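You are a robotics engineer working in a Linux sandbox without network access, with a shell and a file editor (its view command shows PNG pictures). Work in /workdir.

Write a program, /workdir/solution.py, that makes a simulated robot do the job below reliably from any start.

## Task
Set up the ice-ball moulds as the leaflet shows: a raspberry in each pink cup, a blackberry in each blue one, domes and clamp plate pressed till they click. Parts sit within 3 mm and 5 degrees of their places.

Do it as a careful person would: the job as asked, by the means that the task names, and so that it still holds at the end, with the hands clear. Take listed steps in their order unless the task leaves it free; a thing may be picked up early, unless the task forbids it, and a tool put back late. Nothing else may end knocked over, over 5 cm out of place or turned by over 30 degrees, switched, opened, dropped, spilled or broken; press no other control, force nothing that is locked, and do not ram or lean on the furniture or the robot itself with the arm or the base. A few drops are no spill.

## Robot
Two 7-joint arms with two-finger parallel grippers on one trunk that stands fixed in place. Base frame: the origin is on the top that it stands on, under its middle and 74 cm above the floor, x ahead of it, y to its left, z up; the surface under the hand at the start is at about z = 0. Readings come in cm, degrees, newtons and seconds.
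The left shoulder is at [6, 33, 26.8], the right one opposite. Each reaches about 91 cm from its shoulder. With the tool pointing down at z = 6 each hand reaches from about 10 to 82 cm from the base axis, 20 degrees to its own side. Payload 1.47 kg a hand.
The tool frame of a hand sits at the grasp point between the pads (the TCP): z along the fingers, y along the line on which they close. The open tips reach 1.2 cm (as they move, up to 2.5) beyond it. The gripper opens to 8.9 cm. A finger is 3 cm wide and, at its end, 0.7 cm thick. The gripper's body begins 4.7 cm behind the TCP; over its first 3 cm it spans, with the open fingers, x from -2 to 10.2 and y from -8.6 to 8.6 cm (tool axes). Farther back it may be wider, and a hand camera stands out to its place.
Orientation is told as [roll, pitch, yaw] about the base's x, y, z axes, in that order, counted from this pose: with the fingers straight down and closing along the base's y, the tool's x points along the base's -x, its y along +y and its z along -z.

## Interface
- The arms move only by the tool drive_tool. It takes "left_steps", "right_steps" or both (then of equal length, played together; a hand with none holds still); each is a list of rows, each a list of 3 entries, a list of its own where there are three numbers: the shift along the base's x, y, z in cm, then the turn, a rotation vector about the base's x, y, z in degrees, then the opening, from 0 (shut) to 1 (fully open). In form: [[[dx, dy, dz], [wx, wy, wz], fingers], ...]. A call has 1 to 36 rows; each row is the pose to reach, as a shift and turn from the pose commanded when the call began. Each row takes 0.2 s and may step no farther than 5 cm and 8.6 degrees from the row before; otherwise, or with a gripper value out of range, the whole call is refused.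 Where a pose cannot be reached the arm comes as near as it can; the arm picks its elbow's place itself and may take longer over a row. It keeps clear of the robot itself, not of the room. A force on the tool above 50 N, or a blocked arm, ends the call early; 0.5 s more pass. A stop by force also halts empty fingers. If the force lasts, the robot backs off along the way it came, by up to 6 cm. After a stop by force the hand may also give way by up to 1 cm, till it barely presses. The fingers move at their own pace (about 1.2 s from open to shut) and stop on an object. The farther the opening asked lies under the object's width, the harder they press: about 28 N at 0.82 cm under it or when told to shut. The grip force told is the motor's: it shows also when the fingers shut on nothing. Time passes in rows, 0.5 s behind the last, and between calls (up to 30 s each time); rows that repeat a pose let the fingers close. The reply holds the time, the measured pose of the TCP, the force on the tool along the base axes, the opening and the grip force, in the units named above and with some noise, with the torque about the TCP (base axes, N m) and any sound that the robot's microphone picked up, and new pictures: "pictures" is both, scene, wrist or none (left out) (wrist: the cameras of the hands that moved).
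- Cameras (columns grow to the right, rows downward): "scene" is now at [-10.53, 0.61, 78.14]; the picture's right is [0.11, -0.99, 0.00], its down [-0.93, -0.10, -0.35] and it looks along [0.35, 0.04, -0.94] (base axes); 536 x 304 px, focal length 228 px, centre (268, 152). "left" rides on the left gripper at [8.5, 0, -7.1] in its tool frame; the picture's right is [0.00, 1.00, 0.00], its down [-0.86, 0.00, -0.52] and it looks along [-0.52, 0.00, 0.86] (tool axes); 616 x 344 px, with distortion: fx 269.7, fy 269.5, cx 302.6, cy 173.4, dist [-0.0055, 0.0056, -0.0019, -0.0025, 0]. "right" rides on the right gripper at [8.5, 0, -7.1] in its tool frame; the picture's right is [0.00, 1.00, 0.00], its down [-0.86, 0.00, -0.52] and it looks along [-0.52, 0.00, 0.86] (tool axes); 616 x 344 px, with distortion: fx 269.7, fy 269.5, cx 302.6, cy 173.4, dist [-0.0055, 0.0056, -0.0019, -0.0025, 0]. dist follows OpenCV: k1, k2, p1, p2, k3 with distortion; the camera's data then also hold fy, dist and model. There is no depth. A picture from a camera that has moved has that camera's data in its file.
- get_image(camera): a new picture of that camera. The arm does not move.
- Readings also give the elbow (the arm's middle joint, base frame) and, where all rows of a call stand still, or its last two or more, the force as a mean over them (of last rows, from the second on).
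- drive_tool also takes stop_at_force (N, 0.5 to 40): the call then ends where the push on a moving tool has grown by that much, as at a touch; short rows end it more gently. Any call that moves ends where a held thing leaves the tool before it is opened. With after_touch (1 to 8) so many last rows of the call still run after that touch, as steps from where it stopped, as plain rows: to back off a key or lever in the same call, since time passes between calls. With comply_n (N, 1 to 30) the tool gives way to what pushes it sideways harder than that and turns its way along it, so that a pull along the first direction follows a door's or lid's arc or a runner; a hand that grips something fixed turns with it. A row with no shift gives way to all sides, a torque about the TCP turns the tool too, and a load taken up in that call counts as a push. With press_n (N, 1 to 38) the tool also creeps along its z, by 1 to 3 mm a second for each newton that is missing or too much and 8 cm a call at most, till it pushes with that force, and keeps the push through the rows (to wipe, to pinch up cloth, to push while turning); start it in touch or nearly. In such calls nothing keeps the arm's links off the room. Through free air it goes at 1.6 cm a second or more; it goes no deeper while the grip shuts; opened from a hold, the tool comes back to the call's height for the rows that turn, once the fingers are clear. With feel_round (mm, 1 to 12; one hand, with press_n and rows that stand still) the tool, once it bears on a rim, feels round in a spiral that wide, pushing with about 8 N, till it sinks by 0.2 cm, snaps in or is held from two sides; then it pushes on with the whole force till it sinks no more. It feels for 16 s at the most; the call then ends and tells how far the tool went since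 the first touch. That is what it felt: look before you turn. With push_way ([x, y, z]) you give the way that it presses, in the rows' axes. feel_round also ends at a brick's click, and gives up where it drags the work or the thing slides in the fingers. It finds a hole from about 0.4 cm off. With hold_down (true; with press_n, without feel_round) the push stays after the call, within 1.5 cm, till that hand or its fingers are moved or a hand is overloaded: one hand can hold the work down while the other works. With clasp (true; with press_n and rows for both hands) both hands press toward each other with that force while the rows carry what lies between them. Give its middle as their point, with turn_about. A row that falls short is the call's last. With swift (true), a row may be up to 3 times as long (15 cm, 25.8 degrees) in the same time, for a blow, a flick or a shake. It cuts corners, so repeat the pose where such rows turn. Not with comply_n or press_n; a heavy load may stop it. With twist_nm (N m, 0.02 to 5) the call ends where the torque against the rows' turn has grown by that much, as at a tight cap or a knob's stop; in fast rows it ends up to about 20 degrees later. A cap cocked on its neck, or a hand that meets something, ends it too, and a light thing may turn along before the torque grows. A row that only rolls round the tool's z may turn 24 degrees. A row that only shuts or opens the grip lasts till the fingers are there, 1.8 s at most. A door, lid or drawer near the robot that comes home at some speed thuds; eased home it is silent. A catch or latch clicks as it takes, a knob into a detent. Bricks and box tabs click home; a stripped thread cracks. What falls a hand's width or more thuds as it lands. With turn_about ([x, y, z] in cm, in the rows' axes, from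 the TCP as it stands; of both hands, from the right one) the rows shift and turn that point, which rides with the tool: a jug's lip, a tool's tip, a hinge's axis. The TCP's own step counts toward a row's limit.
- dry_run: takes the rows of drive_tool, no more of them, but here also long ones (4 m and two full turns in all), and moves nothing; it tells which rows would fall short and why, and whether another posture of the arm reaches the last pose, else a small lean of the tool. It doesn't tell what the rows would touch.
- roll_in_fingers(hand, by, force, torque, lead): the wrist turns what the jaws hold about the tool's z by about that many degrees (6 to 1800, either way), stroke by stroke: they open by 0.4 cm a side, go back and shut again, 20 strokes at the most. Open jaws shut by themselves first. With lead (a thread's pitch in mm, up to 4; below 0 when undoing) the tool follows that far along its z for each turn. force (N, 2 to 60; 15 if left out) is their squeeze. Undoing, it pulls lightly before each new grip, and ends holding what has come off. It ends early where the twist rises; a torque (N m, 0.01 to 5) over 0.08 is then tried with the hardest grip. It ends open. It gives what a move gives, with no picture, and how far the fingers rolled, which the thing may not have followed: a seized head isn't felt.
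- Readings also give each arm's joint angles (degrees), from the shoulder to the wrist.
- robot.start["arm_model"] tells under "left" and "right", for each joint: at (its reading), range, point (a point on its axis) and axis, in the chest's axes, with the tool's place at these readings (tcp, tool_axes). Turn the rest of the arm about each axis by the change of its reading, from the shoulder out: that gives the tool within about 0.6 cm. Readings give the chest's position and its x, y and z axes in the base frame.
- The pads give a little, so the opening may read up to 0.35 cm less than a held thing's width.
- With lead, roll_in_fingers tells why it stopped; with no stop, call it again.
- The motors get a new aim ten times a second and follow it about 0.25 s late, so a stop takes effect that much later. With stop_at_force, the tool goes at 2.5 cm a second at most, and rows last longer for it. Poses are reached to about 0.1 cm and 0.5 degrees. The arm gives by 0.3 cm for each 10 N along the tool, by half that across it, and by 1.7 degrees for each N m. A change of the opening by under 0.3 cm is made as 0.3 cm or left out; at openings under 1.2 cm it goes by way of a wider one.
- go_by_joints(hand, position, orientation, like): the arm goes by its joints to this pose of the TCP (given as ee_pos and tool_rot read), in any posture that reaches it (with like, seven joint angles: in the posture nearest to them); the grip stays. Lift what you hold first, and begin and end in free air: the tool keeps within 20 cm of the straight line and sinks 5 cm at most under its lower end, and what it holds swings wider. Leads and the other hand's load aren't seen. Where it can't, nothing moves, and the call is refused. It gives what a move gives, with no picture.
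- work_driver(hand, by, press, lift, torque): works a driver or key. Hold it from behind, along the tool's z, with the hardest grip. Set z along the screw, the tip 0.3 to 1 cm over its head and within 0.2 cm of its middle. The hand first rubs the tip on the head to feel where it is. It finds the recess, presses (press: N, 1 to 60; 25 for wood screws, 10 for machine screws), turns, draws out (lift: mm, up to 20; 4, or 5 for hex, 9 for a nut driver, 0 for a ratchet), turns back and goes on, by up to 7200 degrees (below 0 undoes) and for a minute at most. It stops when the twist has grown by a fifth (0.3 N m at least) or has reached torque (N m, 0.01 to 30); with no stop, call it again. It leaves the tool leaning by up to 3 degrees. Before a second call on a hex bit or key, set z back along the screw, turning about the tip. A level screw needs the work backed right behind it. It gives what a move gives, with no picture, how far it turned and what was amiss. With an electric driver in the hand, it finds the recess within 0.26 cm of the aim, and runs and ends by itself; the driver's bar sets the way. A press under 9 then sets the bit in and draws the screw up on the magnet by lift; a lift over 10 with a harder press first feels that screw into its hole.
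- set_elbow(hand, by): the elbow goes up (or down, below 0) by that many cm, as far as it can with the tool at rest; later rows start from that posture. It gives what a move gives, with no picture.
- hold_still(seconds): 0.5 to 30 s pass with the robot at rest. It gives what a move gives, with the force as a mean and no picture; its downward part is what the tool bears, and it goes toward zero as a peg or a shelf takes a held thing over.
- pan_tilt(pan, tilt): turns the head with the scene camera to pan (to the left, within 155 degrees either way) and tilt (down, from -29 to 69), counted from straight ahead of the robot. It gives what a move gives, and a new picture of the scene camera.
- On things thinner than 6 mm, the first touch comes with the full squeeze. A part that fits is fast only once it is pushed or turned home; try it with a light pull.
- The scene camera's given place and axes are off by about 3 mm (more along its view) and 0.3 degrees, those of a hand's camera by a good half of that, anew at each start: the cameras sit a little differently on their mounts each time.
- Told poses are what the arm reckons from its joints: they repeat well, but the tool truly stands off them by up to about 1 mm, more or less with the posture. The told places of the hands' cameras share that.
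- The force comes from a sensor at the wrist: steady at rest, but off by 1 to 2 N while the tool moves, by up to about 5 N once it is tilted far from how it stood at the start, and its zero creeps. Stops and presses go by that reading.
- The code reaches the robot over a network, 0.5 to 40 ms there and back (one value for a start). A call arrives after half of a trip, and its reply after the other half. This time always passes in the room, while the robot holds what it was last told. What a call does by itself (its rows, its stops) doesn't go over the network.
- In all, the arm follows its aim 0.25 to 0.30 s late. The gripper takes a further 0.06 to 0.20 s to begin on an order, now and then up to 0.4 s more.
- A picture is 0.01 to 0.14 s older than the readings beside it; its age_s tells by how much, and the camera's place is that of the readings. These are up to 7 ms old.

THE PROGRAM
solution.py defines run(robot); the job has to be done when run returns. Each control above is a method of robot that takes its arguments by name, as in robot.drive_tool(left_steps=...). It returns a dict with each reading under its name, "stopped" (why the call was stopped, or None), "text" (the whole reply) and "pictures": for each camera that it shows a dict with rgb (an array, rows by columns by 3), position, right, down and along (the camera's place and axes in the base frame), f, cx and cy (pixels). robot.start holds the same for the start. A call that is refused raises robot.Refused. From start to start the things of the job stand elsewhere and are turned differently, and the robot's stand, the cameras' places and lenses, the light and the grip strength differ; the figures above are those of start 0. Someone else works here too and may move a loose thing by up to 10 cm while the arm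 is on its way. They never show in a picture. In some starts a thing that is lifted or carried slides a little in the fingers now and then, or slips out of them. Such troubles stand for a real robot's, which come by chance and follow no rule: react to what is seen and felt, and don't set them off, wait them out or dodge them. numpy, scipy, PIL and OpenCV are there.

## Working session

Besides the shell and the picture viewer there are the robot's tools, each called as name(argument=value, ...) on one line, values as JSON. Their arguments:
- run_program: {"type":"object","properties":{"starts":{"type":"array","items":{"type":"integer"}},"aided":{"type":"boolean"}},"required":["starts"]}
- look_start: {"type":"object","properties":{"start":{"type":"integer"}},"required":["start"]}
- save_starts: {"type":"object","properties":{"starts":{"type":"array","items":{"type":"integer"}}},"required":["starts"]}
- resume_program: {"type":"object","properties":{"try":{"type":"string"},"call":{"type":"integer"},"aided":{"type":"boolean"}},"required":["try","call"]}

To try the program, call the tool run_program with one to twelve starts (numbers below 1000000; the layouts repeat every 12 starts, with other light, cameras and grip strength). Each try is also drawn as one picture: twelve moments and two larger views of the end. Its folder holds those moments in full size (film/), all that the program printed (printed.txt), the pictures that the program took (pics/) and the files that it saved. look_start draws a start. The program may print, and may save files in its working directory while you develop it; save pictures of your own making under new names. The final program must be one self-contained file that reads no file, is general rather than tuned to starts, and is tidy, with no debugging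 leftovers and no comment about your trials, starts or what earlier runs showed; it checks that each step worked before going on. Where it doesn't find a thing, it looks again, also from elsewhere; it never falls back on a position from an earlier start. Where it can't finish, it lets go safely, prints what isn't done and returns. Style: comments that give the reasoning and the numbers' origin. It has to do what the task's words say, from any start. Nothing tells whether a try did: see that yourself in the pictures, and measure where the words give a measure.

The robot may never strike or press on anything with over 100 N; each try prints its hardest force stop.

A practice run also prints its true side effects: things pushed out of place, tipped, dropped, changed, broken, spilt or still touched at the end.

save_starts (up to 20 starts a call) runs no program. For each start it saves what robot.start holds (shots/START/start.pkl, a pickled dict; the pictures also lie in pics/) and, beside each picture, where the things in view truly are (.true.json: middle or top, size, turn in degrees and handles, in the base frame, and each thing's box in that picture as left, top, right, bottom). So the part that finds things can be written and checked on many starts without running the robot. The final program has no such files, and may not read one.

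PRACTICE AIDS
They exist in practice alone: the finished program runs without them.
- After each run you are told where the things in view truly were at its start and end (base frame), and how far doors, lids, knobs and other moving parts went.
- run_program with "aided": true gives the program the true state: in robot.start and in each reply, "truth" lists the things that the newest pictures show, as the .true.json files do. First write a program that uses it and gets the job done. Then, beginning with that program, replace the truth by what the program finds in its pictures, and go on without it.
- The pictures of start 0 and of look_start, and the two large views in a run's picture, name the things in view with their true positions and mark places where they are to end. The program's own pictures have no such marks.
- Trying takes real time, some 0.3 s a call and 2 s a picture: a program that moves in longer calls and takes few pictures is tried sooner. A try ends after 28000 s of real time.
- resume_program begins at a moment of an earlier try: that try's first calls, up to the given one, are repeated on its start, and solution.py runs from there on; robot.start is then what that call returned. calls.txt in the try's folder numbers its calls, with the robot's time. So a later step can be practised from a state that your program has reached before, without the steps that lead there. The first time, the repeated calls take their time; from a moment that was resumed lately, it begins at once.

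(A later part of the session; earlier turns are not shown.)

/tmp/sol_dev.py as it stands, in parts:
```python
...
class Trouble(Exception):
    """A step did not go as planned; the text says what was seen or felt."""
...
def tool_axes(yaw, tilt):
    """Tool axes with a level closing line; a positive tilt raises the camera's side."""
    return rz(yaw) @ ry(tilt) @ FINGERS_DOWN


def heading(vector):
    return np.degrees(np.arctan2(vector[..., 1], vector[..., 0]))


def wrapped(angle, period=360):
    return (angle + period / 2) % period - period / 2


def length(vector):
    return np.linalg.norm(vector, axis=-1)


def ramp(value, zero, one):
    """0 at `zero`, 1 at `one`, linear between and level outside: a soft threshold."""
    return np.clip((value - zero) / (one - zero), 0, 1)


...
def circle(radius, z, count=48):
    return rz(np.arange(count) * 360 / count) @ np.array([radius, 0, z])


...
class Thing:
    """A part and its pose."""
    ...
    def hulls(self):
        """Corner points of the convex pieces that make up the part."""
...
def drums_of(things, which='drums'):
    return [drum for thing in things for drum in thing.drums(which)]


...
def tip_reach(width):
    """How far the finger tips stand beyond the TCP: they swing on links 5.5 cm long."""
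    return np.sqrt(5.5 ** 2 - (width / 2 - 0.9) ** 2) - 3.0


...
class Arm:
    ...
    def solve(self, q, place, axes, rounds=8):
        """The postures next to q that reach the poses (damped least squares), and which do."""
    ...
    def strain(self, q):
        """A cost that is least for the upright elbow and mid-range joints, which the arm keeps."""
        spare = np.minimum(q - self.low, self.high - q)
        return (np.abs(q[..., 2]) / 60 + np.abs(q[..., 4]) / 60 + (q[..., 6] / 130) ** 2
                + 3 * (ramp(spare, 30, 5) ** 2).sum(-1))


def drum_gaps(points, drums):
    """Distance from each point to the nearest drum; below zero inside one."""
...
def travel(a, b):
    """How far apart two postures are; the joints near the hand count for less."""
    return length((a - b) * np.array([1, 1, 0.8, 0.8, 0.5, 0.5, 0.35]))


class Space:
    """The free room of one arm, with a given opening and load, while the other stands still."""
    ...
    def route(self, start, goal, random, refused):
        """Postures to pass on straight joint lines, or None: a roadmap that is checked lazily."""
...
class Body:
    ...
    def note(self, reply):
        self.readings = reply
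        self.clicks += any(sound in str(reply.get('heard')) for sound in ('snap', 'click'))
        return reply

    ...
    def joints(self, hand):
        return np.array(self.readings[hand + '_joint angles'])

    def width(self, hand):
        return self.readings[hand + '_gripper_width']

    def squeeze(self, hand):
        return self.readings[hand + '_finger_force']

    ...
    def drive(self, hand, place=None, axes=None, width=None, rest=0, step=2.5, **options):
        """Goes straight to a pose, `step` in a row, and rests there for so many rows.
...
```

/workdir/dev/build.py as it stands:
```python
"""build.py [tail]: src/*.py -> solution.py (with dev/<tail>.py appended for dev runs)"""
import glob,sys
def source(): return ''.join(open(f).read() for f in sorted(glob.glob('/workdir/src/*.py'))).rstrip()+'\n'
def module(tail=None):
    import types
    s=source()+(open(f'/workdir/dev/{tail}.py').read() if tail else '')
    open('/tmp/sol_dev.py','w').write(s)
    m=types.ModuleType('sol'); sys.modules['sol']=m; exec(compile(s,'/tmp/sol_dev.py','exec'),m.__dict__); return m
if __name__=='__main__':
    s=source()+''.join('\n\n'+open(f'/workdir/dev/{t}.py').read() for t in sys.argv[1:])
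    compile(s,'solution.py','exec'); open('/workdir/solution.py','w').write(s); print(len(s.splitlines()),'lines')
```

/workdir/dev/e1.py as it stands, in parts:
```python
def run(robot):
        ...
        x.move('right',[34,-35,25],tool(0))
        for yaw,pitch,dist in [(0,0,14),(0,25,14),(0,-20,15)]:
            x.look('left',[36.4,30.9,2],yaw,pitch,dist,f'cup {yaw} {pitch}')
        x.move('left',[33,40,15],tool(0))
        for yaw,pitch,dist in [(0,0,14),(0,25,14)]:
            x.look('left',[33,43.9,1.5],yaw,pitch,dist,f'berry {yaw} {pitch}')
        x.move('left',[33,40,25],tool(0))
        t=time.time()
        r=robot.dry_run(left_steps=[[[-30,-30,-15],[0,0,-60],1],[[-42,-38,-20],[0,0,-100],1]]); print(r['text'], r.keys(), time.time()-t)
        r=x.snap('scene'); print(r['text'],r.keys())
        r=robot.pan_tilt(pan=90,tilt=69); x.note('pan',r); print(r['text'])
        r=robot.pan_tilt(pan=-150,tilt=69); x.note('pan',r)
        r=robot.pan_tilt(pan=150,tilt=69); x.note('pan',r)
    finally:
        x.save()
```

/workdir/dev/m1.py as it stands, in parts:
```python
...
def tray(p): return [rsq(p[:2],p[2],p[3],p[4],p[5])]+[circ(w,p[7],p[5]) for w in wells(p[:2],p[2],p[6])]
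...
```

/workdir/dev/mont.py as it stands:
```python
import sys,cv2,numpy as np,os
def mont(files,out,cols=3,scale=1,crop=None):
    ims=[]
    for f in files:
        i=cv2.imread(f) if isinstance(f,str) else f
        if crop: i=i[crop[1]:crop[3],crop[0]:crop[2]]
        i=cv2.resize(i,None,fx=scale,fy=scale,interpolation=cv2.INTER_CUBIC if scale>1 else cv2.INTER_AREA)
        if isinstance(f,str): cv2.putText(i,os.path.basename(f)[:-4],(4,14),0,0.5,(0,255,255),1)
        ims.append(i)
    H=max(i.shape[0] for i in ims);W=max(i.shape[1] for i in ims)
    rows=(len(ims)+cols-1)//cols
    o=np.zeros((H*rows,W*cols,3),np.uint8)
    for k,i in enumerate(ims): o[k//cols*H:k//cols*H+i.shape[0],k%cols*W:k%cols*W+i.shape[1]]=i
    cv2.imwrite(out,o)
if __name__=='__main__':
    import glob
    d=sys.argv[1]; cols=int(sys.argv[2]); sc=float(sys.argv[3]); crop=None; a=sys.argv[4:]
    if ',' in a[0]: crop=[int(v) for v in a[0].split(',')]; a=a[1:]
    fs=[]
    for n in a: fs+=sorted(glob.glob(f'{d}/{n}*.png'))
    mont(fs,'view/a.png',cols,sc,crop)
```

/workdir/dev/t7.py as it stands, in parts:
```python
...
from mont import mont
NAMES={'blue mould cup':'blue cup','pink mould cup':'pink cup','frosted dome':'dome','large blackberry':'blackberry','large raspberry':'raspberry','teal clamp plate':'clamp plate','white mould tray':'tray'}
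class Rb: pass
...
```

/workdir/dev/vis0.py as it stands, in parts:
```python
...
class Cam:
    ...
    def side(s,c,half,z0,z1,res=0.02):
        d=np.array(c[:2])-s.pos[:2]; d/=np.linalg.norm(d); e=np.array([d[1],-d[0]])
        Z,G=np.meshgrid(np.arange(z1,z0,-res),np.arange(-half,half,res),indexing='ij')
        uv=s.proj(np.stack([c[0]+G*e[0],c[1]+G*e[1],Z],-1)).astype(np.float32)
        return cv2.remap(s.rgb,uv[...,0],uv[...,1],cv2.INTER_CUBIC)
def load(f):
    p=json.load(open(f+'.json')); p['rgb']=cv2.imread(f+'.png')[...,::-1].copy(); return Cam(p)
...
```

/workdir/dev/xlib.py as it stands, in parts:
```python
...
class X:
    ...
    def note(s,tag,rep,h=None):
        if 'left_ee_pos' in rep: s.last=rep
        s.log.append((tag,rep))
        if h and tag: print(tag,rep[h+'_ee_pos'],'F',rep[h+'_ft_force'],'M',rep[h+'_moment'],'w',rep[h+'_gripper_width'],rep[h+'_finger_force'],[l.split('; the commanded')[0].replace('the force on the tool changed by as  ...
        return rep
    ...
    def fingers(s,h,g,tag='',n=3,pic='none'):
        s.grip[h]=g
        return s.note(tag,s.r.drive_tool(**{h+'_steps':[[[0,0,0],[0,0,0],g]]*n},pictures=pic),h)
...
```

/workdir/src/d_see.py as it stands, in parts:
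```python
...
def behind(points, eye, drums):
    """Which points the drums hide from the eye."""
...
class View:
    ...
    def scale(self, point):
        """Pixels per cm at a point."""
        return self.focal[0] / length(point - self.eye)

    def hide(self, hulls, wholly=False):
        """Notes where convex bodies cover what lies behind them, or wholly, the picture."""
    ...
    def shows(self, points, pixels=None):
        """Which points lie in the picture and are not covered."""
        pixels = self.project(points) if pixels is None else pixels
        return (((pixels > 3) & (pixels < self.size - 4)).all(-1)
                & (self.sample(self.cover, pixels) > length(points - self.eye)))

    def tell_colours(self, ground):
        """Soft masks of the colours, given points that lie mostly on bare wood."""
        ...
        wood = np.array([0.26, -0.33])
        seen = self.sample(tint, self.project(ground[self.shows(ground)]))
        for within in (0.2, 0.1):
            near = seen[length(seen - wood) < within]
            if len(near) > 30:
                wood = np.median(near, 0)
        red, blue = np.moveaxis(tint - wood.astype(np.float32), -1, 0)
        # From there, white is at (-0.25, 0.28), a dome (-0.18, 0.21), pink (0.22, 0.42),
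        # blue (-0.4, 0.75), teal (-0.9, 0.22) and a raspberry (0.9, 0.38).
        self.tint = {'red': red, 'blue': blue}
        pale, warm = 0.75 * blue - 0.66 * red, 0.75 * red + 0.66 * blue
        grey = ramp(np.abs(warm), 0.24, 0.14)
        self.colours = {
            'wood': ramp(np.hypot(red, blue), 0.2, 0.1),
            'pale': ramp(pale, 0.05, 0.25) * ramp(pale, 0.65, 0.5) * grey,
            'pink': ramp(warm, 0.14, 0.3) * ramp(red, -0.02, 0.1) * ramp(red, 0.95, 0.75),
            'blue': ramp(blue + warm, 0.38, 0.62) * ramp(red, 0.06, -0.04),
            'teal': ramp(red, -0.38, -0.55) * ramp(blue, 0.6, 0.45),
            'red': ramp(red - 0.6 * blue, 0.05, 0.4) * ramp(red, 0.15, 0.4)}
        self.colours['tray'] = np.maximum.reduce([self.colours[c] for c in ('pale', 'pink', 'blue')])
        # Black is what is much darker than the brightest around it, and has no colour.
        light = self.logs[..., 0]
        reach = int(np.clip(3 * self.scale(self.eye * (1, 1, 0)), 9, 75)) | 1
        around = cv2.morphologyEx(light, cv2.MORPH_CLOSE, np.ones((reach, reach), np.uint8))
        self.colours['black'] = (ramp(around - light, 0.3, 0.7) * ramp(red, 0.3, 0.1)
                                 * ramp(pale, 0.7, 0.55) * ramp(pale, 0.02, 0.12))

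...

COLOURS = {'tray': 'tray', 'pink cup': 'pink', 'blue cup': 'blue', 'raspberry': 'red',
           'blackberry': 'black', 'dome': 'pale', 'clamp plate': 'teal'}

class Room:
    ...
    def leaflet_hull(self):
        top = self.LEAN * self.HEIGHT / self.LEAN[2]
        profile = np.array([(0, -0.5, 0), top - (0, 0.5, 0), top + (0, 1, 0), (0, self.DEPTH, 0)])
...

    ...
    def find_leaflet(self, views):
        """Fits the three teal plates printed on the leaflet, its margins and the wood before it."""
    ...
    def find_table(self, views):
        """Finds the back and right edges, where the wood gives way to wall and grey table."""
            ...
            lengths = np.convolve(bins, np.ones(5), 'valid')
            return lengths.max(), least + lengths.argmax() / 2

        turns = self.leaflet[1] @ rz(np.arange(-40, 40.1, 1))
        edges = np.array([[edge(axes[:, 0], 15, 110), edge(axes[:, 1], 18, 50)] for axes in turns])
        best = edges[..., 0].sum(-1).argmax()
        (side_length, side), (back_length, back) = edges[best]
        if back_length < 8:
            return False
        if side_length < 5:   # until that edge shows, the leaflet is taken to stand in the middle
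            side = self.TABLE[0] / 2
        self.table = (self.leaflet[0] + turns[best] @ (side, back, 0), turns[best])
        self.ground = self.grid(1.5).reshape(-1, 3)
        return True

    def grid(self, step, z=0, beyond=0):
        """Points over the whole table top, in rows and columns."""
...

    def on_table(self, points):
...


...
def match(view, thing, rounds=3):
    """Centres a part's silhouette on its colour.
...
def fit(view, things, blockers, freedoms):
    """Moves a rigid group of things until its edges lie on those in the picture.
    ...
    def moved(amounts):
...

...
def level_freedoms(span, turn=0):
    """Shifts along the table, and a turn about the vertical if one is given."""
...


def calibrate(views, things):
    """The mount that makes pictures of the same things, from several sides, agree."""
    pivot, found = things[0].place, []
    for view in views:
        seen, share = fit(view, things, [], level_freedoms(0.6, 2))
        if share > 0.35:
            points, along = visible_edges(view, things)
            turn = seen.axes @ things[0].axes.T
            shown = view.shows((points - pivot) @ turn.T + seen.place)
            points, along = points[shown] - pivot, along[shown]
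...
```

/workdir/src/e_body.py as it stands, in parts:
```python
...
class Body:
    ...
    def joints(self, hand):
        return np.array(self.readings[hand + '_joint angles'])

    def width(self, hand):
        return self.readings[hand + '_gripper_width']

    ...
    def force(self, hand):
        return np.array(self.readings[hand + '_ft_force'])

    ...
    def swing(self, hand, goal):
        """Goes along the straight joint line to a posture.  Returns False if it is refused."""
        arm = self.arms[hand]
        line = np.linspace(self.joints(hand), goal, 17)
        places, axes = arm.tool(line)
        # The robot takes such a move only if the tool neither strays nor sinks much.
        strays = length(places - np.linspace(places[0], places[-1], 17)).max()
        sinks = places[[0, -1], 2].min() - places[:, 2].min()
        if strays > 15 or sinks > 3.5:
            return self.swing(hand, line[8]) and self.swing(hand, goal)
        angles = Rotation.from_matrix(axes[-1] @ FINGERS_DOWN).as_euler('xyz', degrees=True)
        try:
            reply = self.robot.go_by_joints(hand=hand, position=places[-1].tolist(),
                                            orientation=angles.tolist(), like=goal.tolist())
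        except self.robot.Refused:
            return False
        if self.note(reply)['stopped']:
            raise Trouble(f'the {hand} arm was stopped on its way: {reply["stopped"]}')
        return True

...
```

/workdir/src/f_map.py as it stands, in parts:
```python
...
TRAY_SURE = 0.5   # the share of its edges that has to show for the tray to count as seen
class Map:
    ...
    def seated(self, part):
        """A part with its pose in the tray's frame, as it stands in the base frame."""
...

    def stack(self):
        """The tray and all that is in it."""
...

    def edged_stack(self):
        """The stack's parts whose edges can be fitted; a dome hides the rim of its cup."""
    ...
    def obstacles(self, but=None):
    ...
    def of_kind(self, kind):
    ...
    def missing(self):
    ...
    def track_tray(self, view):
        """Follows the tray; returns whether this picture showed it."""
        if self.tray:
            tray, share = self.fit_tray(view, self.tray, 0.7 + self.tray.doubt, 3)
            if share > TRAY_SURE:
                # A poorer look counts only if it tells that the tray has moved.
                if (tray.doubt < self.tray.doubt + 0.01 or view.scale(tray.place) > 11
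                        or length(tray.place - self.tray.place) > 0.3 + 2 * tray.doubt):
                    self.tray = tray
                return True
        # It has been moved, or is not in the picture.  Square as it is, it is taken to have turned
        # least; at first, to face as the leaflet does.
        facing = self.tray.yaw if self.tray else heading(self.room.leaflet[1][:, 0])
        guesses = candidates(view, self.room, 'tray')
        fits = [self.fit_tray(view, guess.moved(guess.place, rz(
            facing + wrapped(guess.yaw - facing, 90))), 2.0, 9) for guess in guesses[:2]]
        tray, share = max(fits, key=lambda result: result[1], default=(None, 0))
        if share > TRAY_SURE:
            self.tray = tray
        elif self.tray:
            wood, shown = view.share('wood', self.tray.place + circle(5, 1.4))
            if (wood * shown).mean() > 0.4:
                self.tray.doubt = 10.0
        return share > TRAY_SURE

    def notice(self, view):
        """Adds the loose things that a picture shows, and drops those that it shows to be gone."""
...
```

View /workdir/view/a.png

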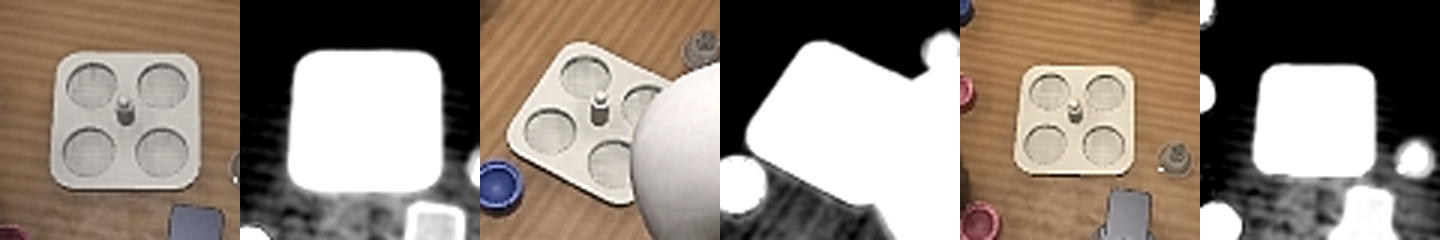

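```bash
cd /workdir && python3 - <<'E'
s=open('src/d_see.py').read()
s=s.replace("        self.colours['tray'] = np.maximum.reduce([self.colours[c] for c in ('pale', 'pink', 'blue')])\n","""        # The tray is whiter than the glare on the wood, and may hold cups.
        self.colours['tray'] = np.maximum.reduce([self.colours['pale'] * ramp(pale, 0.15, 0.28),
                                                  self.colours['pink'], self.colours['blue']])
""").replace("ramp(pale, 0.05, 0.25) * ramp(pale, 0.65, 0.5)","ramp(pale, 0.07, 0.24) * ramp(pale, 0.65, 0.5)")
open('src/d_see.py','w').write(s)
s=open('src/f_map.py').read()
s=s.replace("""        if share > TRAY_SURE:
            self.tray = tray
        elif self.tray:""","""        if share > TRAY_SURE + 0.15:
            self.tray = tray
            return True
        if self.tray:""").replace("        return share > TRAY_SURE\n","        return False\n")
open('src/f_map.py','w').write(s)
E
cat > src/g_job.py <<'E'
# ---------------------------------------------------------------------------------------------
# Getting about and looking round.

CRUISE = 8.0     # on long moves, hand and load stay above the tallest thing, a dome in its cup
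RISE = 9.3       # how high a part is lifted, and from where it is looked at: CRUISE and margins
TOUCH = 4.0      # the force that ends an approach: above the sensor's 2 N of error while moving


class Scout:
    """Moves the arms through free air and keeps the map up to date."""

    def __init__(self, robot):
        self.robot, self.body, self.map = robot, Body(robot), Map()
        self.random = np.random.default_rng(0)
        self.parked = {hand: False for hand in HANDS}
        self.refused = {hand: [] for hand in HANDS}
        self.first_views = []

    def space(self, hand, width, drums=None, load=(), floor=CRUISE, shunned=(), alone=False):
        """The hand's free room; `alone` supposes that the other arm has been parked."""
        body, other = self.body, HANDS[hand == 'left']
        posture = self.park_posture(other) if alone else body.joints(other)
        drums = (self.map.obstacles() if drums is None else drums) + [
            drum for arm in body.arms.values() for drum in arm.foot]
        return Space(body.arms[hand], body.arms[other].balls(posture, body.width(other)),
                     self.map.room, drums, width, load, floor, shunned)

    def go(self, hand, goal, **more):
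        """Takes the arm to a posture, round all that is known to be in the way."""
        body = self.body
        self.parked[hand] = False
        for _ in range(8):
            if travel(body.joints(hand), goal) < 1:
                return
            path = self.space(hand, body.width(hand), **more).route(
                body.joints(hand), goal, self.random, self.refused[hand])
            if path is None:
                break
            for posture in path:
                if not body.swing(hand, posture):
                    self.refused[hand].append((body.joints(hand), posture))
                    break
                # The arm may end in a somewhat different posture; the rest is then planned anew.
                if posture is not path[-1] and travel(body.joints(hand), posture) > 6:
                    break
            else:
                return
        raise Trouble(f'no free way was found for the {hand} arm')

    def park_posture(self, hand):
        """Hand high and turned away from the other arm, as far as the wall allows."""
        if self.parked[hand]:
            return self.body.joints(hand)
        arm = self.body.arms[hand]
        outward = np.arange(-20, 131, 5.0)
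        postures = np.tile([0, -22, 0, 112, 0, 90, 0.0], (len(outward), 1))
        postures[:, 0] = outward * np.sign(arm.shoulder[1]) * arm.sign[0]
        balls = [arm.balls(posture, FULL_WIDTH) for posture in postures]
        gaps = np.array([(self.map.room.gaps(b[:, :3]) - b[:, 3]).min() for b in balls])
        return postures[(np.abs(outward - 65) + 300 * ramp(gaps, 7, 0)).argmin()]

    def park(self, hand):
        if not self.parked[hand]:
            self.go(hand, self.park_posture(hand), floor=CRUISE + 4)
            self.parked[hand] = True

    def take(self, hand):
        """Makes room for this hand."""
        self.park(HANDS[hand == 'left'])

    def picture(self, hand):
        """A picture from the hand at rest; the extra row lets the arm settle first."""
        self.body.drive(hand, pictures='wrist')
        return self.body.view(hand, self.map.room)

    def head_picture(self, pan, tilt):
        self.body.note(self.robot.pan_tilt(pan=pan, tilt=tilt))
        return self.body.view('scene', self.map.room)

    def look(self, view):
        """Takes a picture into the map; returns whether it showed the tray."""
        tray_seen = self.map.track_tray(view)
        self.map.notice(view)
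        return tray_seen

    def find_room(self):
        """Finds leaflet and table before any long move, turning the head until both are seen."""
        body, room = self.body, self.map.room
        views = [body.view(camera, room) for camera in ('scene',) + HANDS]
        # Straight up is free: the hands start before the leaflet, which leans away from them.
        for hand in HANDS:
            place = body.pose(hand)[0]
            if place[2] < room.HEIGHT + 7:
                body.drive(hand, np.r_[place[:2], room.HEIGHT + 7])
        for pan, tilt in ((0, 62), (30, 55), (-30, 55), (0, 45), (60, 55), (-60, 55)):
            views.append(self.head_picture(pan, tilt))
            if room.find_leaflet(views):
                for view in views:
                    view.hide([room.leaflet_hull()])
                    view.tell_colours(room.ground)
                if room.find_table(views):
                    self.first_views = views
                    return
        raise Trouble('the leaflet and the table were not found')

    def lookouts(self, hand, cells):
        """Postures from which the hand's camera looks down on the table, and what each sees."""
        arm, room = self.body.arms[hand], self.map.room
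        places = np.repeat(room.grid(12, 29).reshape(-1, 3), 4, 0)
        yaws = heading(places - arm.shoulder) + np.resize([180, 90, -90, 180], len(places))
        # At a tilt of 31 degrees the camera looks straight down; at 0, back towards the arm.
        postures, index = arm.postures(places, tool_axes(yaws, np.resize([31, 31, 31, 0], len(yaws))))
        good = (arm.strain(postures) < 1.2) & (
            self.space(hand, FULL_WIDTH, alone=True).slack(postures) > 2)
        postures = postures[good][np.unique(index[good], return_index=True)[1]]
        screens = MAST + [(*other.shoulder[:2], 7, 0, 35) for other in self.body.arms.values()] + [
            (*(room.leaflet[0] + room.leaflet[1] @ (x, 12, 0))[:2], 8, 0, 24) for x in (-14, 0, 14)]
        sights = []
        for place, axes in zip(*arm.tool(postures)):
            # The camera's place and axes on the tool; fingers fill the lowest third of its picture.
            eye = place + axes @ (8.5, 0, -7.1)
            right, down, along = np.array([(0, 1, 0), (-0.86, 0, -0.52), (-0.52, 0, 0.86)]) @ (
                (cells - eye) @ axes).T
            sights.append((np.abs(right) < along) & (down > -0.52 * along) & (down < 0.15 * along)
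                          & (length(cells - eye) < 62) & ~behind(cells, eye, screens))
        return [(hand, posture, sight) for posture, sight in zip(postures, sights)]

    def survey(self, enough):
        """Looks over the table, each time from where most is new, until `enough` says so."""
        room = self.map.room
        cells = room.grid(3, 1.5).reshape(-1, 3)
        beyond_leaflet = ((cells - room.leaflet[0]) @ room.leaflet[1])[:, :2]
        # What no camera has seen counts most; the head's camera misses berries and domes at times.
        worth = np.where((np.abs(beyond_leaflet[:, 0]) < 24) & (beyond_leaflet[:, 1] > -2), 0, 1.0)
        worth *= room.on_table(cells) * (1.2 - ramp(length(cells), 30, 100))

        def take_in(view, left):
            seen = np.all([view.shows(cells + step) for step in circle(3, 0, 4)], 0)
            worth[seen & (length(cells - view.eye) < (65 if left < 0.2 else 120))] *= left
            self.look(view)

        take_in(self.head_picture(0, 66), 0.3)
        lookouts = [lookout for hand in HANDS for lookout in self.lookouts(hand, cells)]
        for _ in range(14):
            if not lookouts or enough(worth):
                break
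            gains = [worth[sight].sum() / (1 + travel(self.body.joints(hand), posture) / 400)
                     for hand, posture, sight in lookouts]
            hand, posture, sight = lookouts.pop(np.argmax(gains))
            try:
                self.take(hand)
                self.body.drive(hand, width=FULL_WIDTH)
                self.go(hand, posture, floor=CRUISE + 4)
            except Trouble:
                continue
            worth[sight] *= 0.7
            take_in(self.picture(hand), 0.1)

    def find_all(self):
        room = self.map.room
        self.find_room()
        for view in self.first_views:
            self.look(view)
        for hand in sorted(HANDS, key=lambda hand: abs(self.body.pose(hand)[0][1]), reverse=True):
            self.park(hand)
        # With the arms out of the way, more of the table's edges and of the leaflet shows.
        views = [self.head_picture(pan, 58) for pan in (25, -25)]
        room.find_table(self.first_views + views)
        for view in views:
            self.look(view)
        self.survey(lambda worth: not self.map.missing())

    def find(self, kind):
        """Searches the table for a part that is not where it was."""
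        def found(_):
            return self.map.tray and self.map.tray.doubt < 2 and (
                kind == 'tray' or self.map.of_kind(kind))

        if not found(None):
            self.survey(found)
        if not found(None):
            raise Trouble(f'no {kind} is to be seen')

    def calibrate(self, hand):
        """Finds how the hand's camera really sits, from pictures of the tray on several sides."""
        body, arm = self.body, self.body.arms[hand]
        self.take(hand)
        body.drive(hand, width=FULL_WIDTH)
        views, yaws = [], np.arange(0, 360, 15.0)
        for roll, tilt, away in ((-100, 0, 19), (-35, 20, 28), (30, 0, 19), (100, 0, 22)):
            axes = tool_axes(yaws, 0 * yaws + tilt)
            # The camera aims 4 beyond the tray's middle, to keep the tray clear of the fingers.
            places = self.map.tray.place - axes @ (np.array([-0.52, 0, 0.86]) * away + (12.5, 0, -7.1))
            postures = arm.postures(places + 3 * UP, axes)[0]
            costs = (arm.strain(postures * [1, 1, 1, 1, 1, 1, 0]) + np.abs(postures[:, 6] - roll) / 25
                     + 50 * ramp(self.space(hand, FULL_WIDTH).slack(postures), 1.5, 0.5))
            if len(costs) and costs.min() < 8:
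                self.go(hand, postures[costs.argmin()])
                view = self.picture(hand)
                before = self.map.tray.place
                if self.map.track_tray(view):
                    # Pictures from before the tray was moved are of no use.
                    views = views * bool(length(self.map.tray.place - before) < 0.8) + [view]
        mount = calibrate(views, self.map.edged_stack())
        if mount is None:
            raise Trouble(f'the {hand} camera did not see the tray from enough sides')
        body.mounts[hand] = mount


# ---------------------------------------------------------------------------------------------
# The job.

TILTS = (0, 15, -15, 30, 45, 55)   # a leaning hand reaches parts close to the robot itself


def grip_pose(shape, yaw, tilt):
    """The TCP's place from the part's origin, and the tool's axes, for a grip on the part.

    The fingers close on the part's axis.  If they lean, their lower corner comes near that axis.
    """
    axes = tool_axes(yaw, tilt)
    aside = -0.8 * np.clip(tilt / 25, -1, 1)
    height = shape.tips + (1.5 - np.abs(aside)) * np.abs(np.sin(np.radians(tilt)))
    return (np.multiply.outer(height, UP) - aside[..., None] * axes[..., 0]
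            - tip_reach(shape.width) * axes[..., 2]), axes


def in_frame(thing, place, axes):
    """The thing with its pose given in another frame."""
    return thing.moved((thing.place - place) @ axes, axes.T @ thing.axes)


def from_frame(thing, place, axes):
    return thing.moved(place + axes @ thing.place, axes @ thing.axes)


def load_balls(held):
    points = np.vstack(held.hulls())
    points = points[::len(points) // 24]
    return np.c_[points, np.full(len(points), 0.2)]


def carrying_pose(held, place, axes):
    """The tool's pose that gives a held part this pose."""
    tool = axes @ held.axes.T
    return place - tool @ held.place, tool


@dataclass
class Station:
    """A posture in free air, and the pose that is reached from it on a straight line."""
    cost: float
    posture: np.ndarray
    place: np.ndarray
    axes: np.ndarray


class Job(Scout):

    def __init__(self, robot):
        super().__init__(robot)
        self.hand = None       # the hand at work
        self.held = None       # what it holds, with its pose in the tool's frame
        self.origin = None     # where that part stood
        self.way_out = None    # the pose that the hand came down from, while it is down
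        self.failed = []       # stations from which the work did not succeed

    # ----------------------------------------------------------------------------- planning

    def stations(self, hand, space, places, axes, away):
        """Stations for the poses, each `away` from its pose, the best first."""
        arm = self.body.arms[hand]
        outer, index = arm.postures(places + away, axes)
        inner, reached = arm.solve(outer, places[index], axes[index])
        good = reached & (travel(outer, inner) < 50)
        outer, inner, index = outer[good], inner[good], index[good]
        slack = space.slack(np.stack([outer, (outer + inner) / 2, inner])).min(0)
        costs = arm.strain(inner) + 4 * ramp(slack, 2, 0) ** 2
        for who, posture in self.failed:
            costs += 4 * (who == hand) * ramp(travel(outer, posture), 45, 15)
        return [Station(costs[k], outer[k], places[index[k]], axes[index[k]])
                for k in np.argsort(costs) if slack[k] > 0]

    def grip_space(self, hand, thing):
        return self.space(hand, thing.shape.gape, self.map.obstacles(but=thing), floor=-9, alone=True)

    def grips(self, hand, thing, tilt):
        """Stations from which the hand can come down on a part along its fingers."""
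        # A plate is taken square to its sides, so that the camera looks over a side.
        yaws = thing.yaw + np.arange(0, 360, 15.0)
        offsets, axes = grip_pose(thing.shape, yaws, 0 * yaws + tilt)
        found = self.stations(hand, self.grip_space(hand, thing), thing.place + offsets, axes,
                              RISE * axes[..., 2] / axes[:, 2:, 2])
        if tilt:   # the part then leaves on a slant, and must not meet its neighbours
            others = self.map.obstacles(but=thing) + MAST
            found = [station for station in found if drum_gaps(
                np.vstack(thing.hulls())[:, None] + np.outer(
                    np.arange(1, RISE), station.axes[:, 2] / station.axes[2, 2]), others).min() > 0.3]
        for station in found:
            station.cost += abs(tilt) / 12 + travel(self.body.joints(hand), station.posture) / 250
            if thing.shape.slab:
                station.cost += abs(wrapped(heading(station.axes[:, 1]) - thing.yaw, 90)) / 45
        return found

    def release_place(self, seat):
        """Where a part is let go.  Fingers do not fit into a cup, so they stay above its rim."""
        if seat.shape is BERRY:
            return np.r_[seat.place[:2], CUP_RIM + 0.15 - BERRY.tips]
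        return seat.place

    def settings(self, hand, held, seat, start):
        """Stations from which the held part can be lowered onto its seat."""
        turns = np.arange(0, 360, 90.0 if held.shape.slab else 15.0)
        places, axes = carrying_pose(held, self.release_place(seat), seat.axes @ rz(turns))
        # What lies under the seat, and the flat of the tray, cannot meet the fingers.
        drums = [drum for drum in self.map.obstacles()
                 if length(drum[:2] - seat.place[:2]) > 2 and drum[4] > seat.place[2] + held.shape.tips - 0.3]
        space = self.space(hand, held.shape.width + 1.3, drums, floor=-9, alone=True)
        away = np.tile((RISE - self.release_place(seat)[2]) * UP, (len(turns), 1))
        found = self.stations(hand, space, places, axes, away)
        for station in found:
            station.cost += travel(start, station.posture) / 250
            # From beyond the tray's middle, the post would hide the seat from the camera.
            outward = (seat.place - self.map.tray.place)[:2] / 6.08
            station.cost += 2.5 * ramp(outward @ station.axes[:2, 0], 0.3, -0.9) * (length(outward) > 0.5)
        return sorted(found, key=lambda station: station.cost)

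    def choose(self, seat):
        """The part, hand and grip with which picking up and setting down are easiest."""
        best, settings = (np.inf, None), {}
        for tilt in TILTS:
            for thing in self.map.of_kind(seat.kind):
                for hand in HANDS:
                    base = (2 * (1 - thing.score) + thing.doubt + 1.5 * (hand != self.hand)
                            + 1.5 * (not self.body.mounts[hand].any()))
                    if base + abs(tilt) / 12 > best[0]:
                        continue
                    for grip in self.grips(hand, thing, tilt)[:12]:
                        held = in_frame(thing, grip.place, grip.axes)
                        key = (hand, tilt, thing.shape.slab and round(heading(grip.axes[:, 1]) - thing.yaw) % 90)
                        if key not in settings:
                            settings[key] = self.settings(hand, held, seat, grip.posture)[:1]
                        for setting in settings[key]:
                            if base + grip.cost + setting.cost < best[0]:
                                best = (base + grip.cost + setting.cost, (hand, thing, grip))
        if best[1] is None:
            raise Trouble(f'no hand can bring a {seat.kind} to its place')
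        return best[1]

    # ----------------------------------------------------------------------------- short moves

    def lower(self, place, axes=None, force=TOUCH, **options):
        """Goes to a pose and stops at a touch; returns whether there was one."""
        if self.way_out is None:
            self.way_out = self.body.pose(self.hand)
        return self.body.drive(self.hand, place, axes, step=0.5, stop_at_force=force, **options)

    def rise(self):
        """Goes back up the way that the hand came down."""
        if self.way_out is not None:
            (place, _), self.way_out = self.way_out, None
            self.body.drive(self.hand, place, step=1.5)

    def check_hold(self):
        """Raises Trouble if the fingers have closed further than the part would let them."""
        body, shape = self.body, self.held.shape
        if shape is BERRY:
            holds = body.squeeze(self.hand) > 0.8 and body.width(self.hand) > body.asked[self.hand] + 0.03
        else:
            holds = abs(body.width(self.hand) - shape.width) < 0.3
        if not holds:
            kind, self.held = self.held.kind, None
            raise Trouble(f'the {kind} is not in the fingers')

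    # ----------------------------------------------------------------------------- picking up

    def pinpoint(self, view, thing, span):
        """The part's exact pose in a close picture, or None if it is not there."""
        if thing.shape is BERRY:
            found = match(view, thing, 4)
            return found if found and found.score > 0.4 and length(found.place - thing.place) < span else None
        others = drums_of([other for other in self.map.stack() + self.map.loose if other is not thing], 'solids')
        found, share = fit(view, [thing], others, level_freedoms(span, 7 * span * bool(thing.shape.slab)))
        return found if share > 0.5 else None

    def pick(self, seat):
        body = self.body
        hand, thing, grip = self.choose(seat)
        self.hand, shape = hand, thing.shape
        if not body.mounts[hand].any():
            self.calibrate(hand)
        self.take(hand)
        body.drive(hand, width=shape.gape)
        self.failed.append((hand, grip.posture))
        self.go(hand, grip.posture)

        # From above: is it still there, and is there room for the fingers?
        view = self.picture(hand)
        cover = view.cover.copy()
        self.look(view)
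        view.cover = cover
        near = [other for other in self.map.of_kind(thing.kind) if length(other.place - thing.place) < 2.2]
        if not near:
            self.failed.pop()
            raise Trouble(f'the {thing.kind} is not where it was seen')
        part = self.pinpoint(view, near[0], 1.0)
        if not part:
            self.map.loose.remove(near[0])
            raise Trouble(f'what was taken for a {thing.kind} does not look like one from close by')
        near[0].place, near[0].axes = part.place, part.axes
        shift = rz(wrapped(part.yaw - thing.yaw, 90) * bool(shape.slab))
        place, axes = part.place + shift @ (grip.place - thing.place), shift @ grip.axes
        above = place + RISE * axes[:, 2] / axes[2, 2]
        line, reached = body.arms[hand].solve(np.tile(body.joints(hand), (4, 1)), np.linspace(above, place, 4), axes)
        if not reached.all() or self.grip_space(hand, near[0]).slack(line).min() < -0.3:
            raise Trouble(f'there is no room for the hand at the {thing.kind}')
        body.drive(hand, above, axes)
        if self.lower(place, axes):
            raise Trouble(f'the hand was stopped on its way down to the {thing.kind}')

        # With the fingers round it: is it between them?
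        part = self.pinpoint(self.picture(hand), near[0], 0.8)
        if not part or length(part.place - near[0].place) > 0.5:
            raise Trouble(f'the {thing.kind} is not between the fingers')
        self.origin = part
        self.map.loose.remove(near[0])
        # A berry gives: 2 mm under its width is about 3 N, and 7 N would dent it.
        body.drive(hand, width=2.0 if shape is BERRY else shape.width - 0.9, rest=3)
        self.held = in_frame(part, *body.pose(hand))
        self.check_hold()
        if shape is not BERRY:
            self.measure_held(self.picture(hand))
        self.rise()
        self.check_hold()
        self.failed.pop()

    def measure_held(self, view):
        """Measures how the part sits in the fingers."""
        pose = self.body.pose(self.hand)
        part = from_frame(self.held, *pose)
        found, share = fit(view, [part], [], level_freedoms(0.5, 3 * bool(part.shape.slab)))
        if share > 0.4:
            self.held = in_frame(found, *pose)

    # ----------------------------------------------------------------------------- setting down

    def aim(self, part):
        """Looks at the held part and the tray; returns the part's seat and the tool's pose there."""
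        view = self.picture(self.hand)
        self.check_hold()
        if part.shape is not BERRY:
            self.measure_held(view)
        now = from_frame(self.held, *self.body.pose(self.hand))
        view.hide(now.hulls(), wholly=True)
        if not self.map.track_tray(view):
            raise Trouble('the tray is not to be seen under the hand')
        seat = self.map.seated(part)
        turn = wrapped(now.yaw - seat.yaw, 90) if part.shape.slab else 0
        return seat, carrying_pose(self.held, self.release_place(seat), rz(now.yaw - turn))

    def set_down(self, part):
        body, hand, shape = self.body, self.hand, part.shape
        seat = self.map.seated(part)
        found = self.settings(hand, self.held, seat, body.joints(hand))
        if not found:
            raise Trouble(f'the {hand} hand cannot bring the {part.kind} to its place')
        self.failed.append((hand, found[0].posture))
        # A berry is not carried over the other cups: from a wrong one it could not be taken back.
        shunned = [(*cup.place[:2], 2.2, 0, 99) for cup in self.map.stack() if shape is BERRY
                   and cup.shape is CUP and length((cup.place - seat.place)[:2]) > 2]
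        self.go(hand, found[0].posture, load=load_balls(self.held), shunned=shunned)
        aimed, (place, axes) = self.aim(part)
        if length(aimed.place - seat.place) > 1.5:
            self.failed.pop()
            raise Trouble('the tray has been moved')
        height = self.release_place(seat)[2]
        body.drive(hand, place + (RISE - height) * UP, axes)

        # It is aimed again from just above the rim, or the spouts, that it has to pass.
        hover = {CUP: 1.9, BERRY: 0, DOME: 1.5, PLATE: 2.5}[shape]
        clicks = body.clicks
        for _ in range(3):
            if self.lower(place + hover * UP, axes):
                raise Trouble(f'the {part.kind} met something above its place')
            seat, (place, axes) = self.aim(part)
            if length(seat.place - aimed.place) > 0.8:
                raise Trouble('the tray has been moved')
            self.lower(place + hover * UP, axes)
            if shape is BERRY:
                break
            touched = self.lower(place - 0.25 * UP, axes)
            if touched and body.pose(hand)[0][2] < place[2] + 0.3:
                break
        else:
            raise Trouble(f'the {part.kind} does not go down into its place')
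        if shape in (DOME, PLATE):
            self.press(clicks)

        self.check_hold()
        body.drive(hand, width=shape.width + (0.8 if shape is BERRY else 1.3), rest=2)
        self.held = None
        self.failed.pop()
        self.map.laid.append(part)
        self.rise()
        body.drive(hand, width=FULL_WIDTH)
        self.look(self.picture(hand))

    def press(self, clicks):
        """Presses the held part straight down, ever harder, until it clicks."""
        body, hand = self.body, self.hand
        unloaded = body.force(hand)
        for force in (10, 16, 22, 28, 33, 38, 38):
            if body.clicks > clicks:
                return
            # Under load the arm bends sideways, 0.015 for each newton, and would drag the tray.
            sideways = (body.force(hand) - unloaded) * (1, 1, 0)
            body.drive(hand, body.pose(hand)[0] + 0.015 * sideways, rest=4, press_n=force,
                       push_way=[0, 0, -1])
        if body.clicks == clicks:
            raise Trouble(f'the {self.held.kind} did not click')

    # ----------------------------------------------------------------------------- the steps

    def bring(self, part):
        """Does one step of the leaflet, starting over where something goes wrong."""
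        for _ in range(8):
            try:
                if not self.held:
                    self.find(part.kind)
                    self.pick(self.map.seated(part))
                self.set_down(part)
                return
            except Trouble as trouble:
                print(f'{part.kind}: {trouble}')
                if self.held:
                    try:
                        self.check_hold()
                    except Trouble:
                        pass
                self.rise()
        raise Trouble(f'the {part.kind} could not be put in its place')

    def work(self):
        self.find_all()
        for part in STEPS:
            self.bring(part)
        for hand in HANDS:
            self.park(hand)


def leaflet_steps():
    """The parts in the leaflet's order, with their poses in the tray's frame.

    Seen from before the leaflet, pink is far right and near left, blue on the other diagonal.
    """
    layers = ((('pink cup', 'blue cup'), WELL_FLOOR), (('raspberry', 'blackberry'), BERRY_SEAT),
              (('dome', 'dome'), DOME_SEAT))
    return [Thing(kinds[well % 2], np.r_[WELLS[well], z]) for kinds, z in layers
            for well in range(4)] + [Thing('clamp plate', PLATE_SEAT * UP)]


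STEPS = leaflet_steps()


def run(robot):
    job = Job(robot)
    try:
        job.work()
    except Trouble as trouble:
        print(f'Stopped: {trouble}')
E
cat > dev/tail.py <<'E'
# ---- dev only: logging of calls, truth and fits
import pickle as _pk, time as _tm, traceback as _tb, os as _os
_NAMES={'blue mould cup':'blue cup','pink mould cup':'pink cup','frosted dome':'dome','large blackberry':'blackberry','large raspberry':'raspberry','teal clamp plate':'clamp plate','white mould tray':'tray'}
class _Rec:
    def __init__(s,r): s._r=r; s.start=r.start; s.Refused=r.Refused; s.log=[('start',{},s._slim(r.start))]; s.truth=r.start.get('truth',[]); s.n=0; s.t=0
    def _slim(s,rep):
        rep=dict(rep); rep['pictures']={c:dict(p,rgb=cv2.imencode('.png',p['rgb'])[1]) for c,p in (rep.get('pictures') or {}).items()}; return rep
    def __getattr__(s,name):
        def call(**kw):
            s.n+=1
            try: rep=getattr(s._r,name)(**kw)
            except s.Refused as e:
                s.log.append((name,kw,str(e))); print(f'   #{s.n} REFUSED',name,str(e)[:200]); raise
            if not getattr(s._r,'replay',0): s.log.append((name,kw,s._slim(rep)))
            s.t=rep.get('time_s',s.t)
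            if rep.get('pictures') and 'truth' in rep: s.truth=rep['truth']
            h=kw.get('hand') or ('left' if 'left_steps' in kw else 'right')
            odd=[f'{k}={str(v)[:90]}' for k,v in rep.items() if v and (k in('stopped','heard') or 'reach' in k or 'short' in k)]
            if name=='go_by_joints' and travel(np.array(rep[h+'_joint angles']),np.array(kw['like']))>5: odd.append(f"posture off {np.round(np.array(rep[h+'_joint angles'])-kw['like'])}")
            if odd or 'press_n' in kw: print(f'   #{s.n}',name[:5],kw.get('press_n',''),rep[h+'_ee_pos'],'F',rep[h+'_ft_force'],'w',rep[h+'_gripper_width'],*[o.replace('the force on the tool changed by as much as was asked','touch') for o in odd])
            return rep
        return call
def _err(t):
    c=[x for x in _R.truth if _NAMES.get(x['name'])==t.kind]
    if not c: return ''
    x=min(c,key=lambda x:length(np.array(x['centre'][:2])-t.place[:2])); mid=t.place+t.axes[:,2]*x['size'][2]/2
    return f"err {np.round(mid-x['centre'],2)}"+(f" yaw {wrapped(t.yaw-x['yaw'],90):.1f}" if t.shape.slab else '')+(f" TILT {x['tilt']}" if x.get('tilt',0)>2 else '')
def _wrap(owner,name,after=None,before=None):
    f=owner[name] if isinstance(owner,dict) else getattr(owner,name)
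    def g(*a,**k):
        if before: before(*a,**k)
        r=f(*a,**k)
        if after: after(r,*a,**k)
        return r
    if isinstance(owner,dict): owner[name]=g
    else: setattr(owner,name,g)
_wrap(globals(),'fit',lambda r,v,th,*a:print(f'     #{_R.n} fit {r[0].kind} {r[1]:.2f} s{v.scale(r[0].place):.0f} d{np.round(r[0].place-th[0].place,2)}',_err(r[0]) if r[1]>.3 else '') if r[1]>0 else 0)
_wrap(globals(),'calibrate',lambda r,v,th:print('  mount',len(v),r if r is None else r.round(2)))
_wrap(Job,'choose',lambda r,s,seat:print(f'  #{_R.n} choose',r[0],r[1].place.round(1),f'score {r[1].score:.2f} cost {r[2].cost:.1f} tilt {np.degrees(np.arccos(-r[2].axes[2,2])):.0f}',r[2].posture.round(),_err(r[1])))
_wrap(Job,'bring',before=lambda s,p:print(f'#{_R.n} t={_R.t:.0f} ===',p.kind,p.place))
_wrap(Job,'pinpoint',lambda r,s,v,t,sp:print(f'     #{_R.n} berry',r and f'{r.score:.2f} {_err(r)}') if t.shape is BERRY else 0)
_wrap(Job,'check_hold',lambda r,s:print(f'     #{_R.n} berry hold',s.body.width(s.hand),s.body.squeeze(s.hand)) if s.held.shape is BERRY else 0)
_wrap(Scout,'survey',lambda r,s,e:print(f'  #{_R.n} survey done; missing',s.map.missing(),[(t.kind,*t.place[:2].round(1).tolist(),round(float(t.score),2),round(float(t.doubt),1)) for t in s.map.loose]))
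_wrap(Space,'route',lambda r,*a:print(f'  #{_R.n} route',r and len(r)) if r is None or len(r)>2 else 0)
_run=run
def run(robot):
    global _R
    _R=_Rec(robot); t=_tm.process_time()
    try: _run(_R)
    except Exception: print(_tb.format_exc())
    finally:
        print(f'END calls {_R.n} t={_R.t:.0f} cpu {_tm.process_time()-t:.0f}')
        if not getattr(robot,'replay',0): _pk.dump(_R.log,open('log.pkl','wb'))
E
cat > dev/fake.py <<'E'
"""kinematic stand-in for planner tests: no pictures; the map is filled from truth"""
exec(open('dev/t7.py').read().split("if __name__")[0])
def layout(s):
    tr={}
    for k in range(s,32,12):
        for c in ('scene','left','right'):
            for t in json.load(open(f'shots/{k}/pics/000_{c}.true.json'))['things']: tr[t['name'],tuple(np.round(t['centre']))]=t
    return [Thing(NAMES[t['name']],np.r_[t['centre'][:2],t['foot_top_z'][0]],rz(t['yaw'])) for t in tr.values() if t['name'] in NAMES]
for s in map(int,sys.argv[1:]):
    rb=Rb(); rb.start=st=pickle.load(open(f'shots/{s}/start.pkl','rb')); J=Job(rb); b=J.body; m=J.map; t0=time.time()
    m.room.find_leaflet([b.view(c,m.room) for c in st['pictures']]); m.room.find_table([b.view(c,m.room) for c in ('scene','left','right')])
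    L=layout(s); m.tray=[t for t in L if t.kind=='tray'][0]; m.loose=[t for t in L if t.kind!='tray']
    b.readings=dict(st); segs=[0]
    def swing(h,q): b.readings[h+'_joint angles']=q; segs[0]+=1; return True
    b.swing=swing; print('start',s,'missing',m.missing())
    for h in HANDS: J.park(h)
    print('  park',[b.joints(h)[0] for h in HANDS],segs,'lookouts',[len(J.lookouts(h,m.room.grid(3,1.5).reshape(-1,3))) for h in HANDS],round(time.time()-t0,1)); out=[]
    for part in STEPS:
        if not m.of_kind(part.kind): m.laid.append(part); continue
        t0=time.time(); segs[0]=0
        try:
            seat=m.seated(part); h,th,g=J.choose(seat); J.hand=h; b.mounts[h][0]=1e-3; J.take(h); b.readings[h+'_gripper_width']=th.shape.gape; J.go(h,g.posture); n=segs[0]
            m.loose.remove(th); held=in_frame(th,g.place,g.axes); se=J.settings(h,held,seat,g.posture)[0]
            sh=[(*c.place[:2],2.2,0,99) for c in m.stack() if th.shape is BERRY and c.shape is CUP and length((c.place-seat.place)[:2])>2]
            J.go(h,se.posture,load=load_balls(held),shunned=sh)
            out.append(f"{part.kind[:5]} {h[0]} t{np.degrees(np.arccos(-g.axes[2,2])):.0f} c{g.cost:.1f}/{se.cost:.1f} n{n}/{segs[0]-n} {time.time()-t0:.0f}s")
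        except Trouble as e: out.append(f'!!{e}')
        m.laid.append(part)
    print('  ',' | '.join(out))
E
python3 dev/fake.py 0 1 2 3 4 5 6 7 8 9 10 11
```

```text
start 0 missing []
  park [np.float64(-65.0), np.float64(-65.0)] [2] lookouts [93, 61] 1.8
   pink  r t15 c2.3/0.9 n2/1 1s | blue  r t15 c1.5/0.3 n1/1 1s | pink  r t15 c2.4/1.2 n2/1 1s | blue  l t0 c7.5/2.7 n2/2 1s | raspb l t15 c4.0/0.4 n1/1 1s | black l t15 c2.3/1.0 n1/1 1s | raspb l t15 c2.6/3.5 n1/2 2s | black l t15 c1.8/0.7 n1/2 2s | dome l t0 c0.0/0.2 n1/1 0s | dome l t15 c1.6/0.7 n1/1 2s | dome r t0 c0.4/0.3 n2/1 1s | !!no free way was found for the left arm | clamp l t0 c0.7/1.7 n2/1 1s
start 1 missing ['blackberry']Traceback (most recent call last):
  File "/workdir/dev/fake.py", line 16, in <module>
    for h in HANDS: J.park(h)
                    ~~~~~~^^^
  File "/tmp/sol_dev.py", line 1148, in park
    self.go(hand, self.park_posture(hand), floor=CRUISE + 4)
    ~~~~~~~^^^^^^^^^^^^^^^^^^^^^^^^^^^^^^^^^^^^^^^^^^^^^^^^^
  File "/tmp/sol_dev.py", line 1132, in go
    raise Trouble(f'no free way was found for the {hand} arm')
sol.Trouble: no free way was found for the left arm
```

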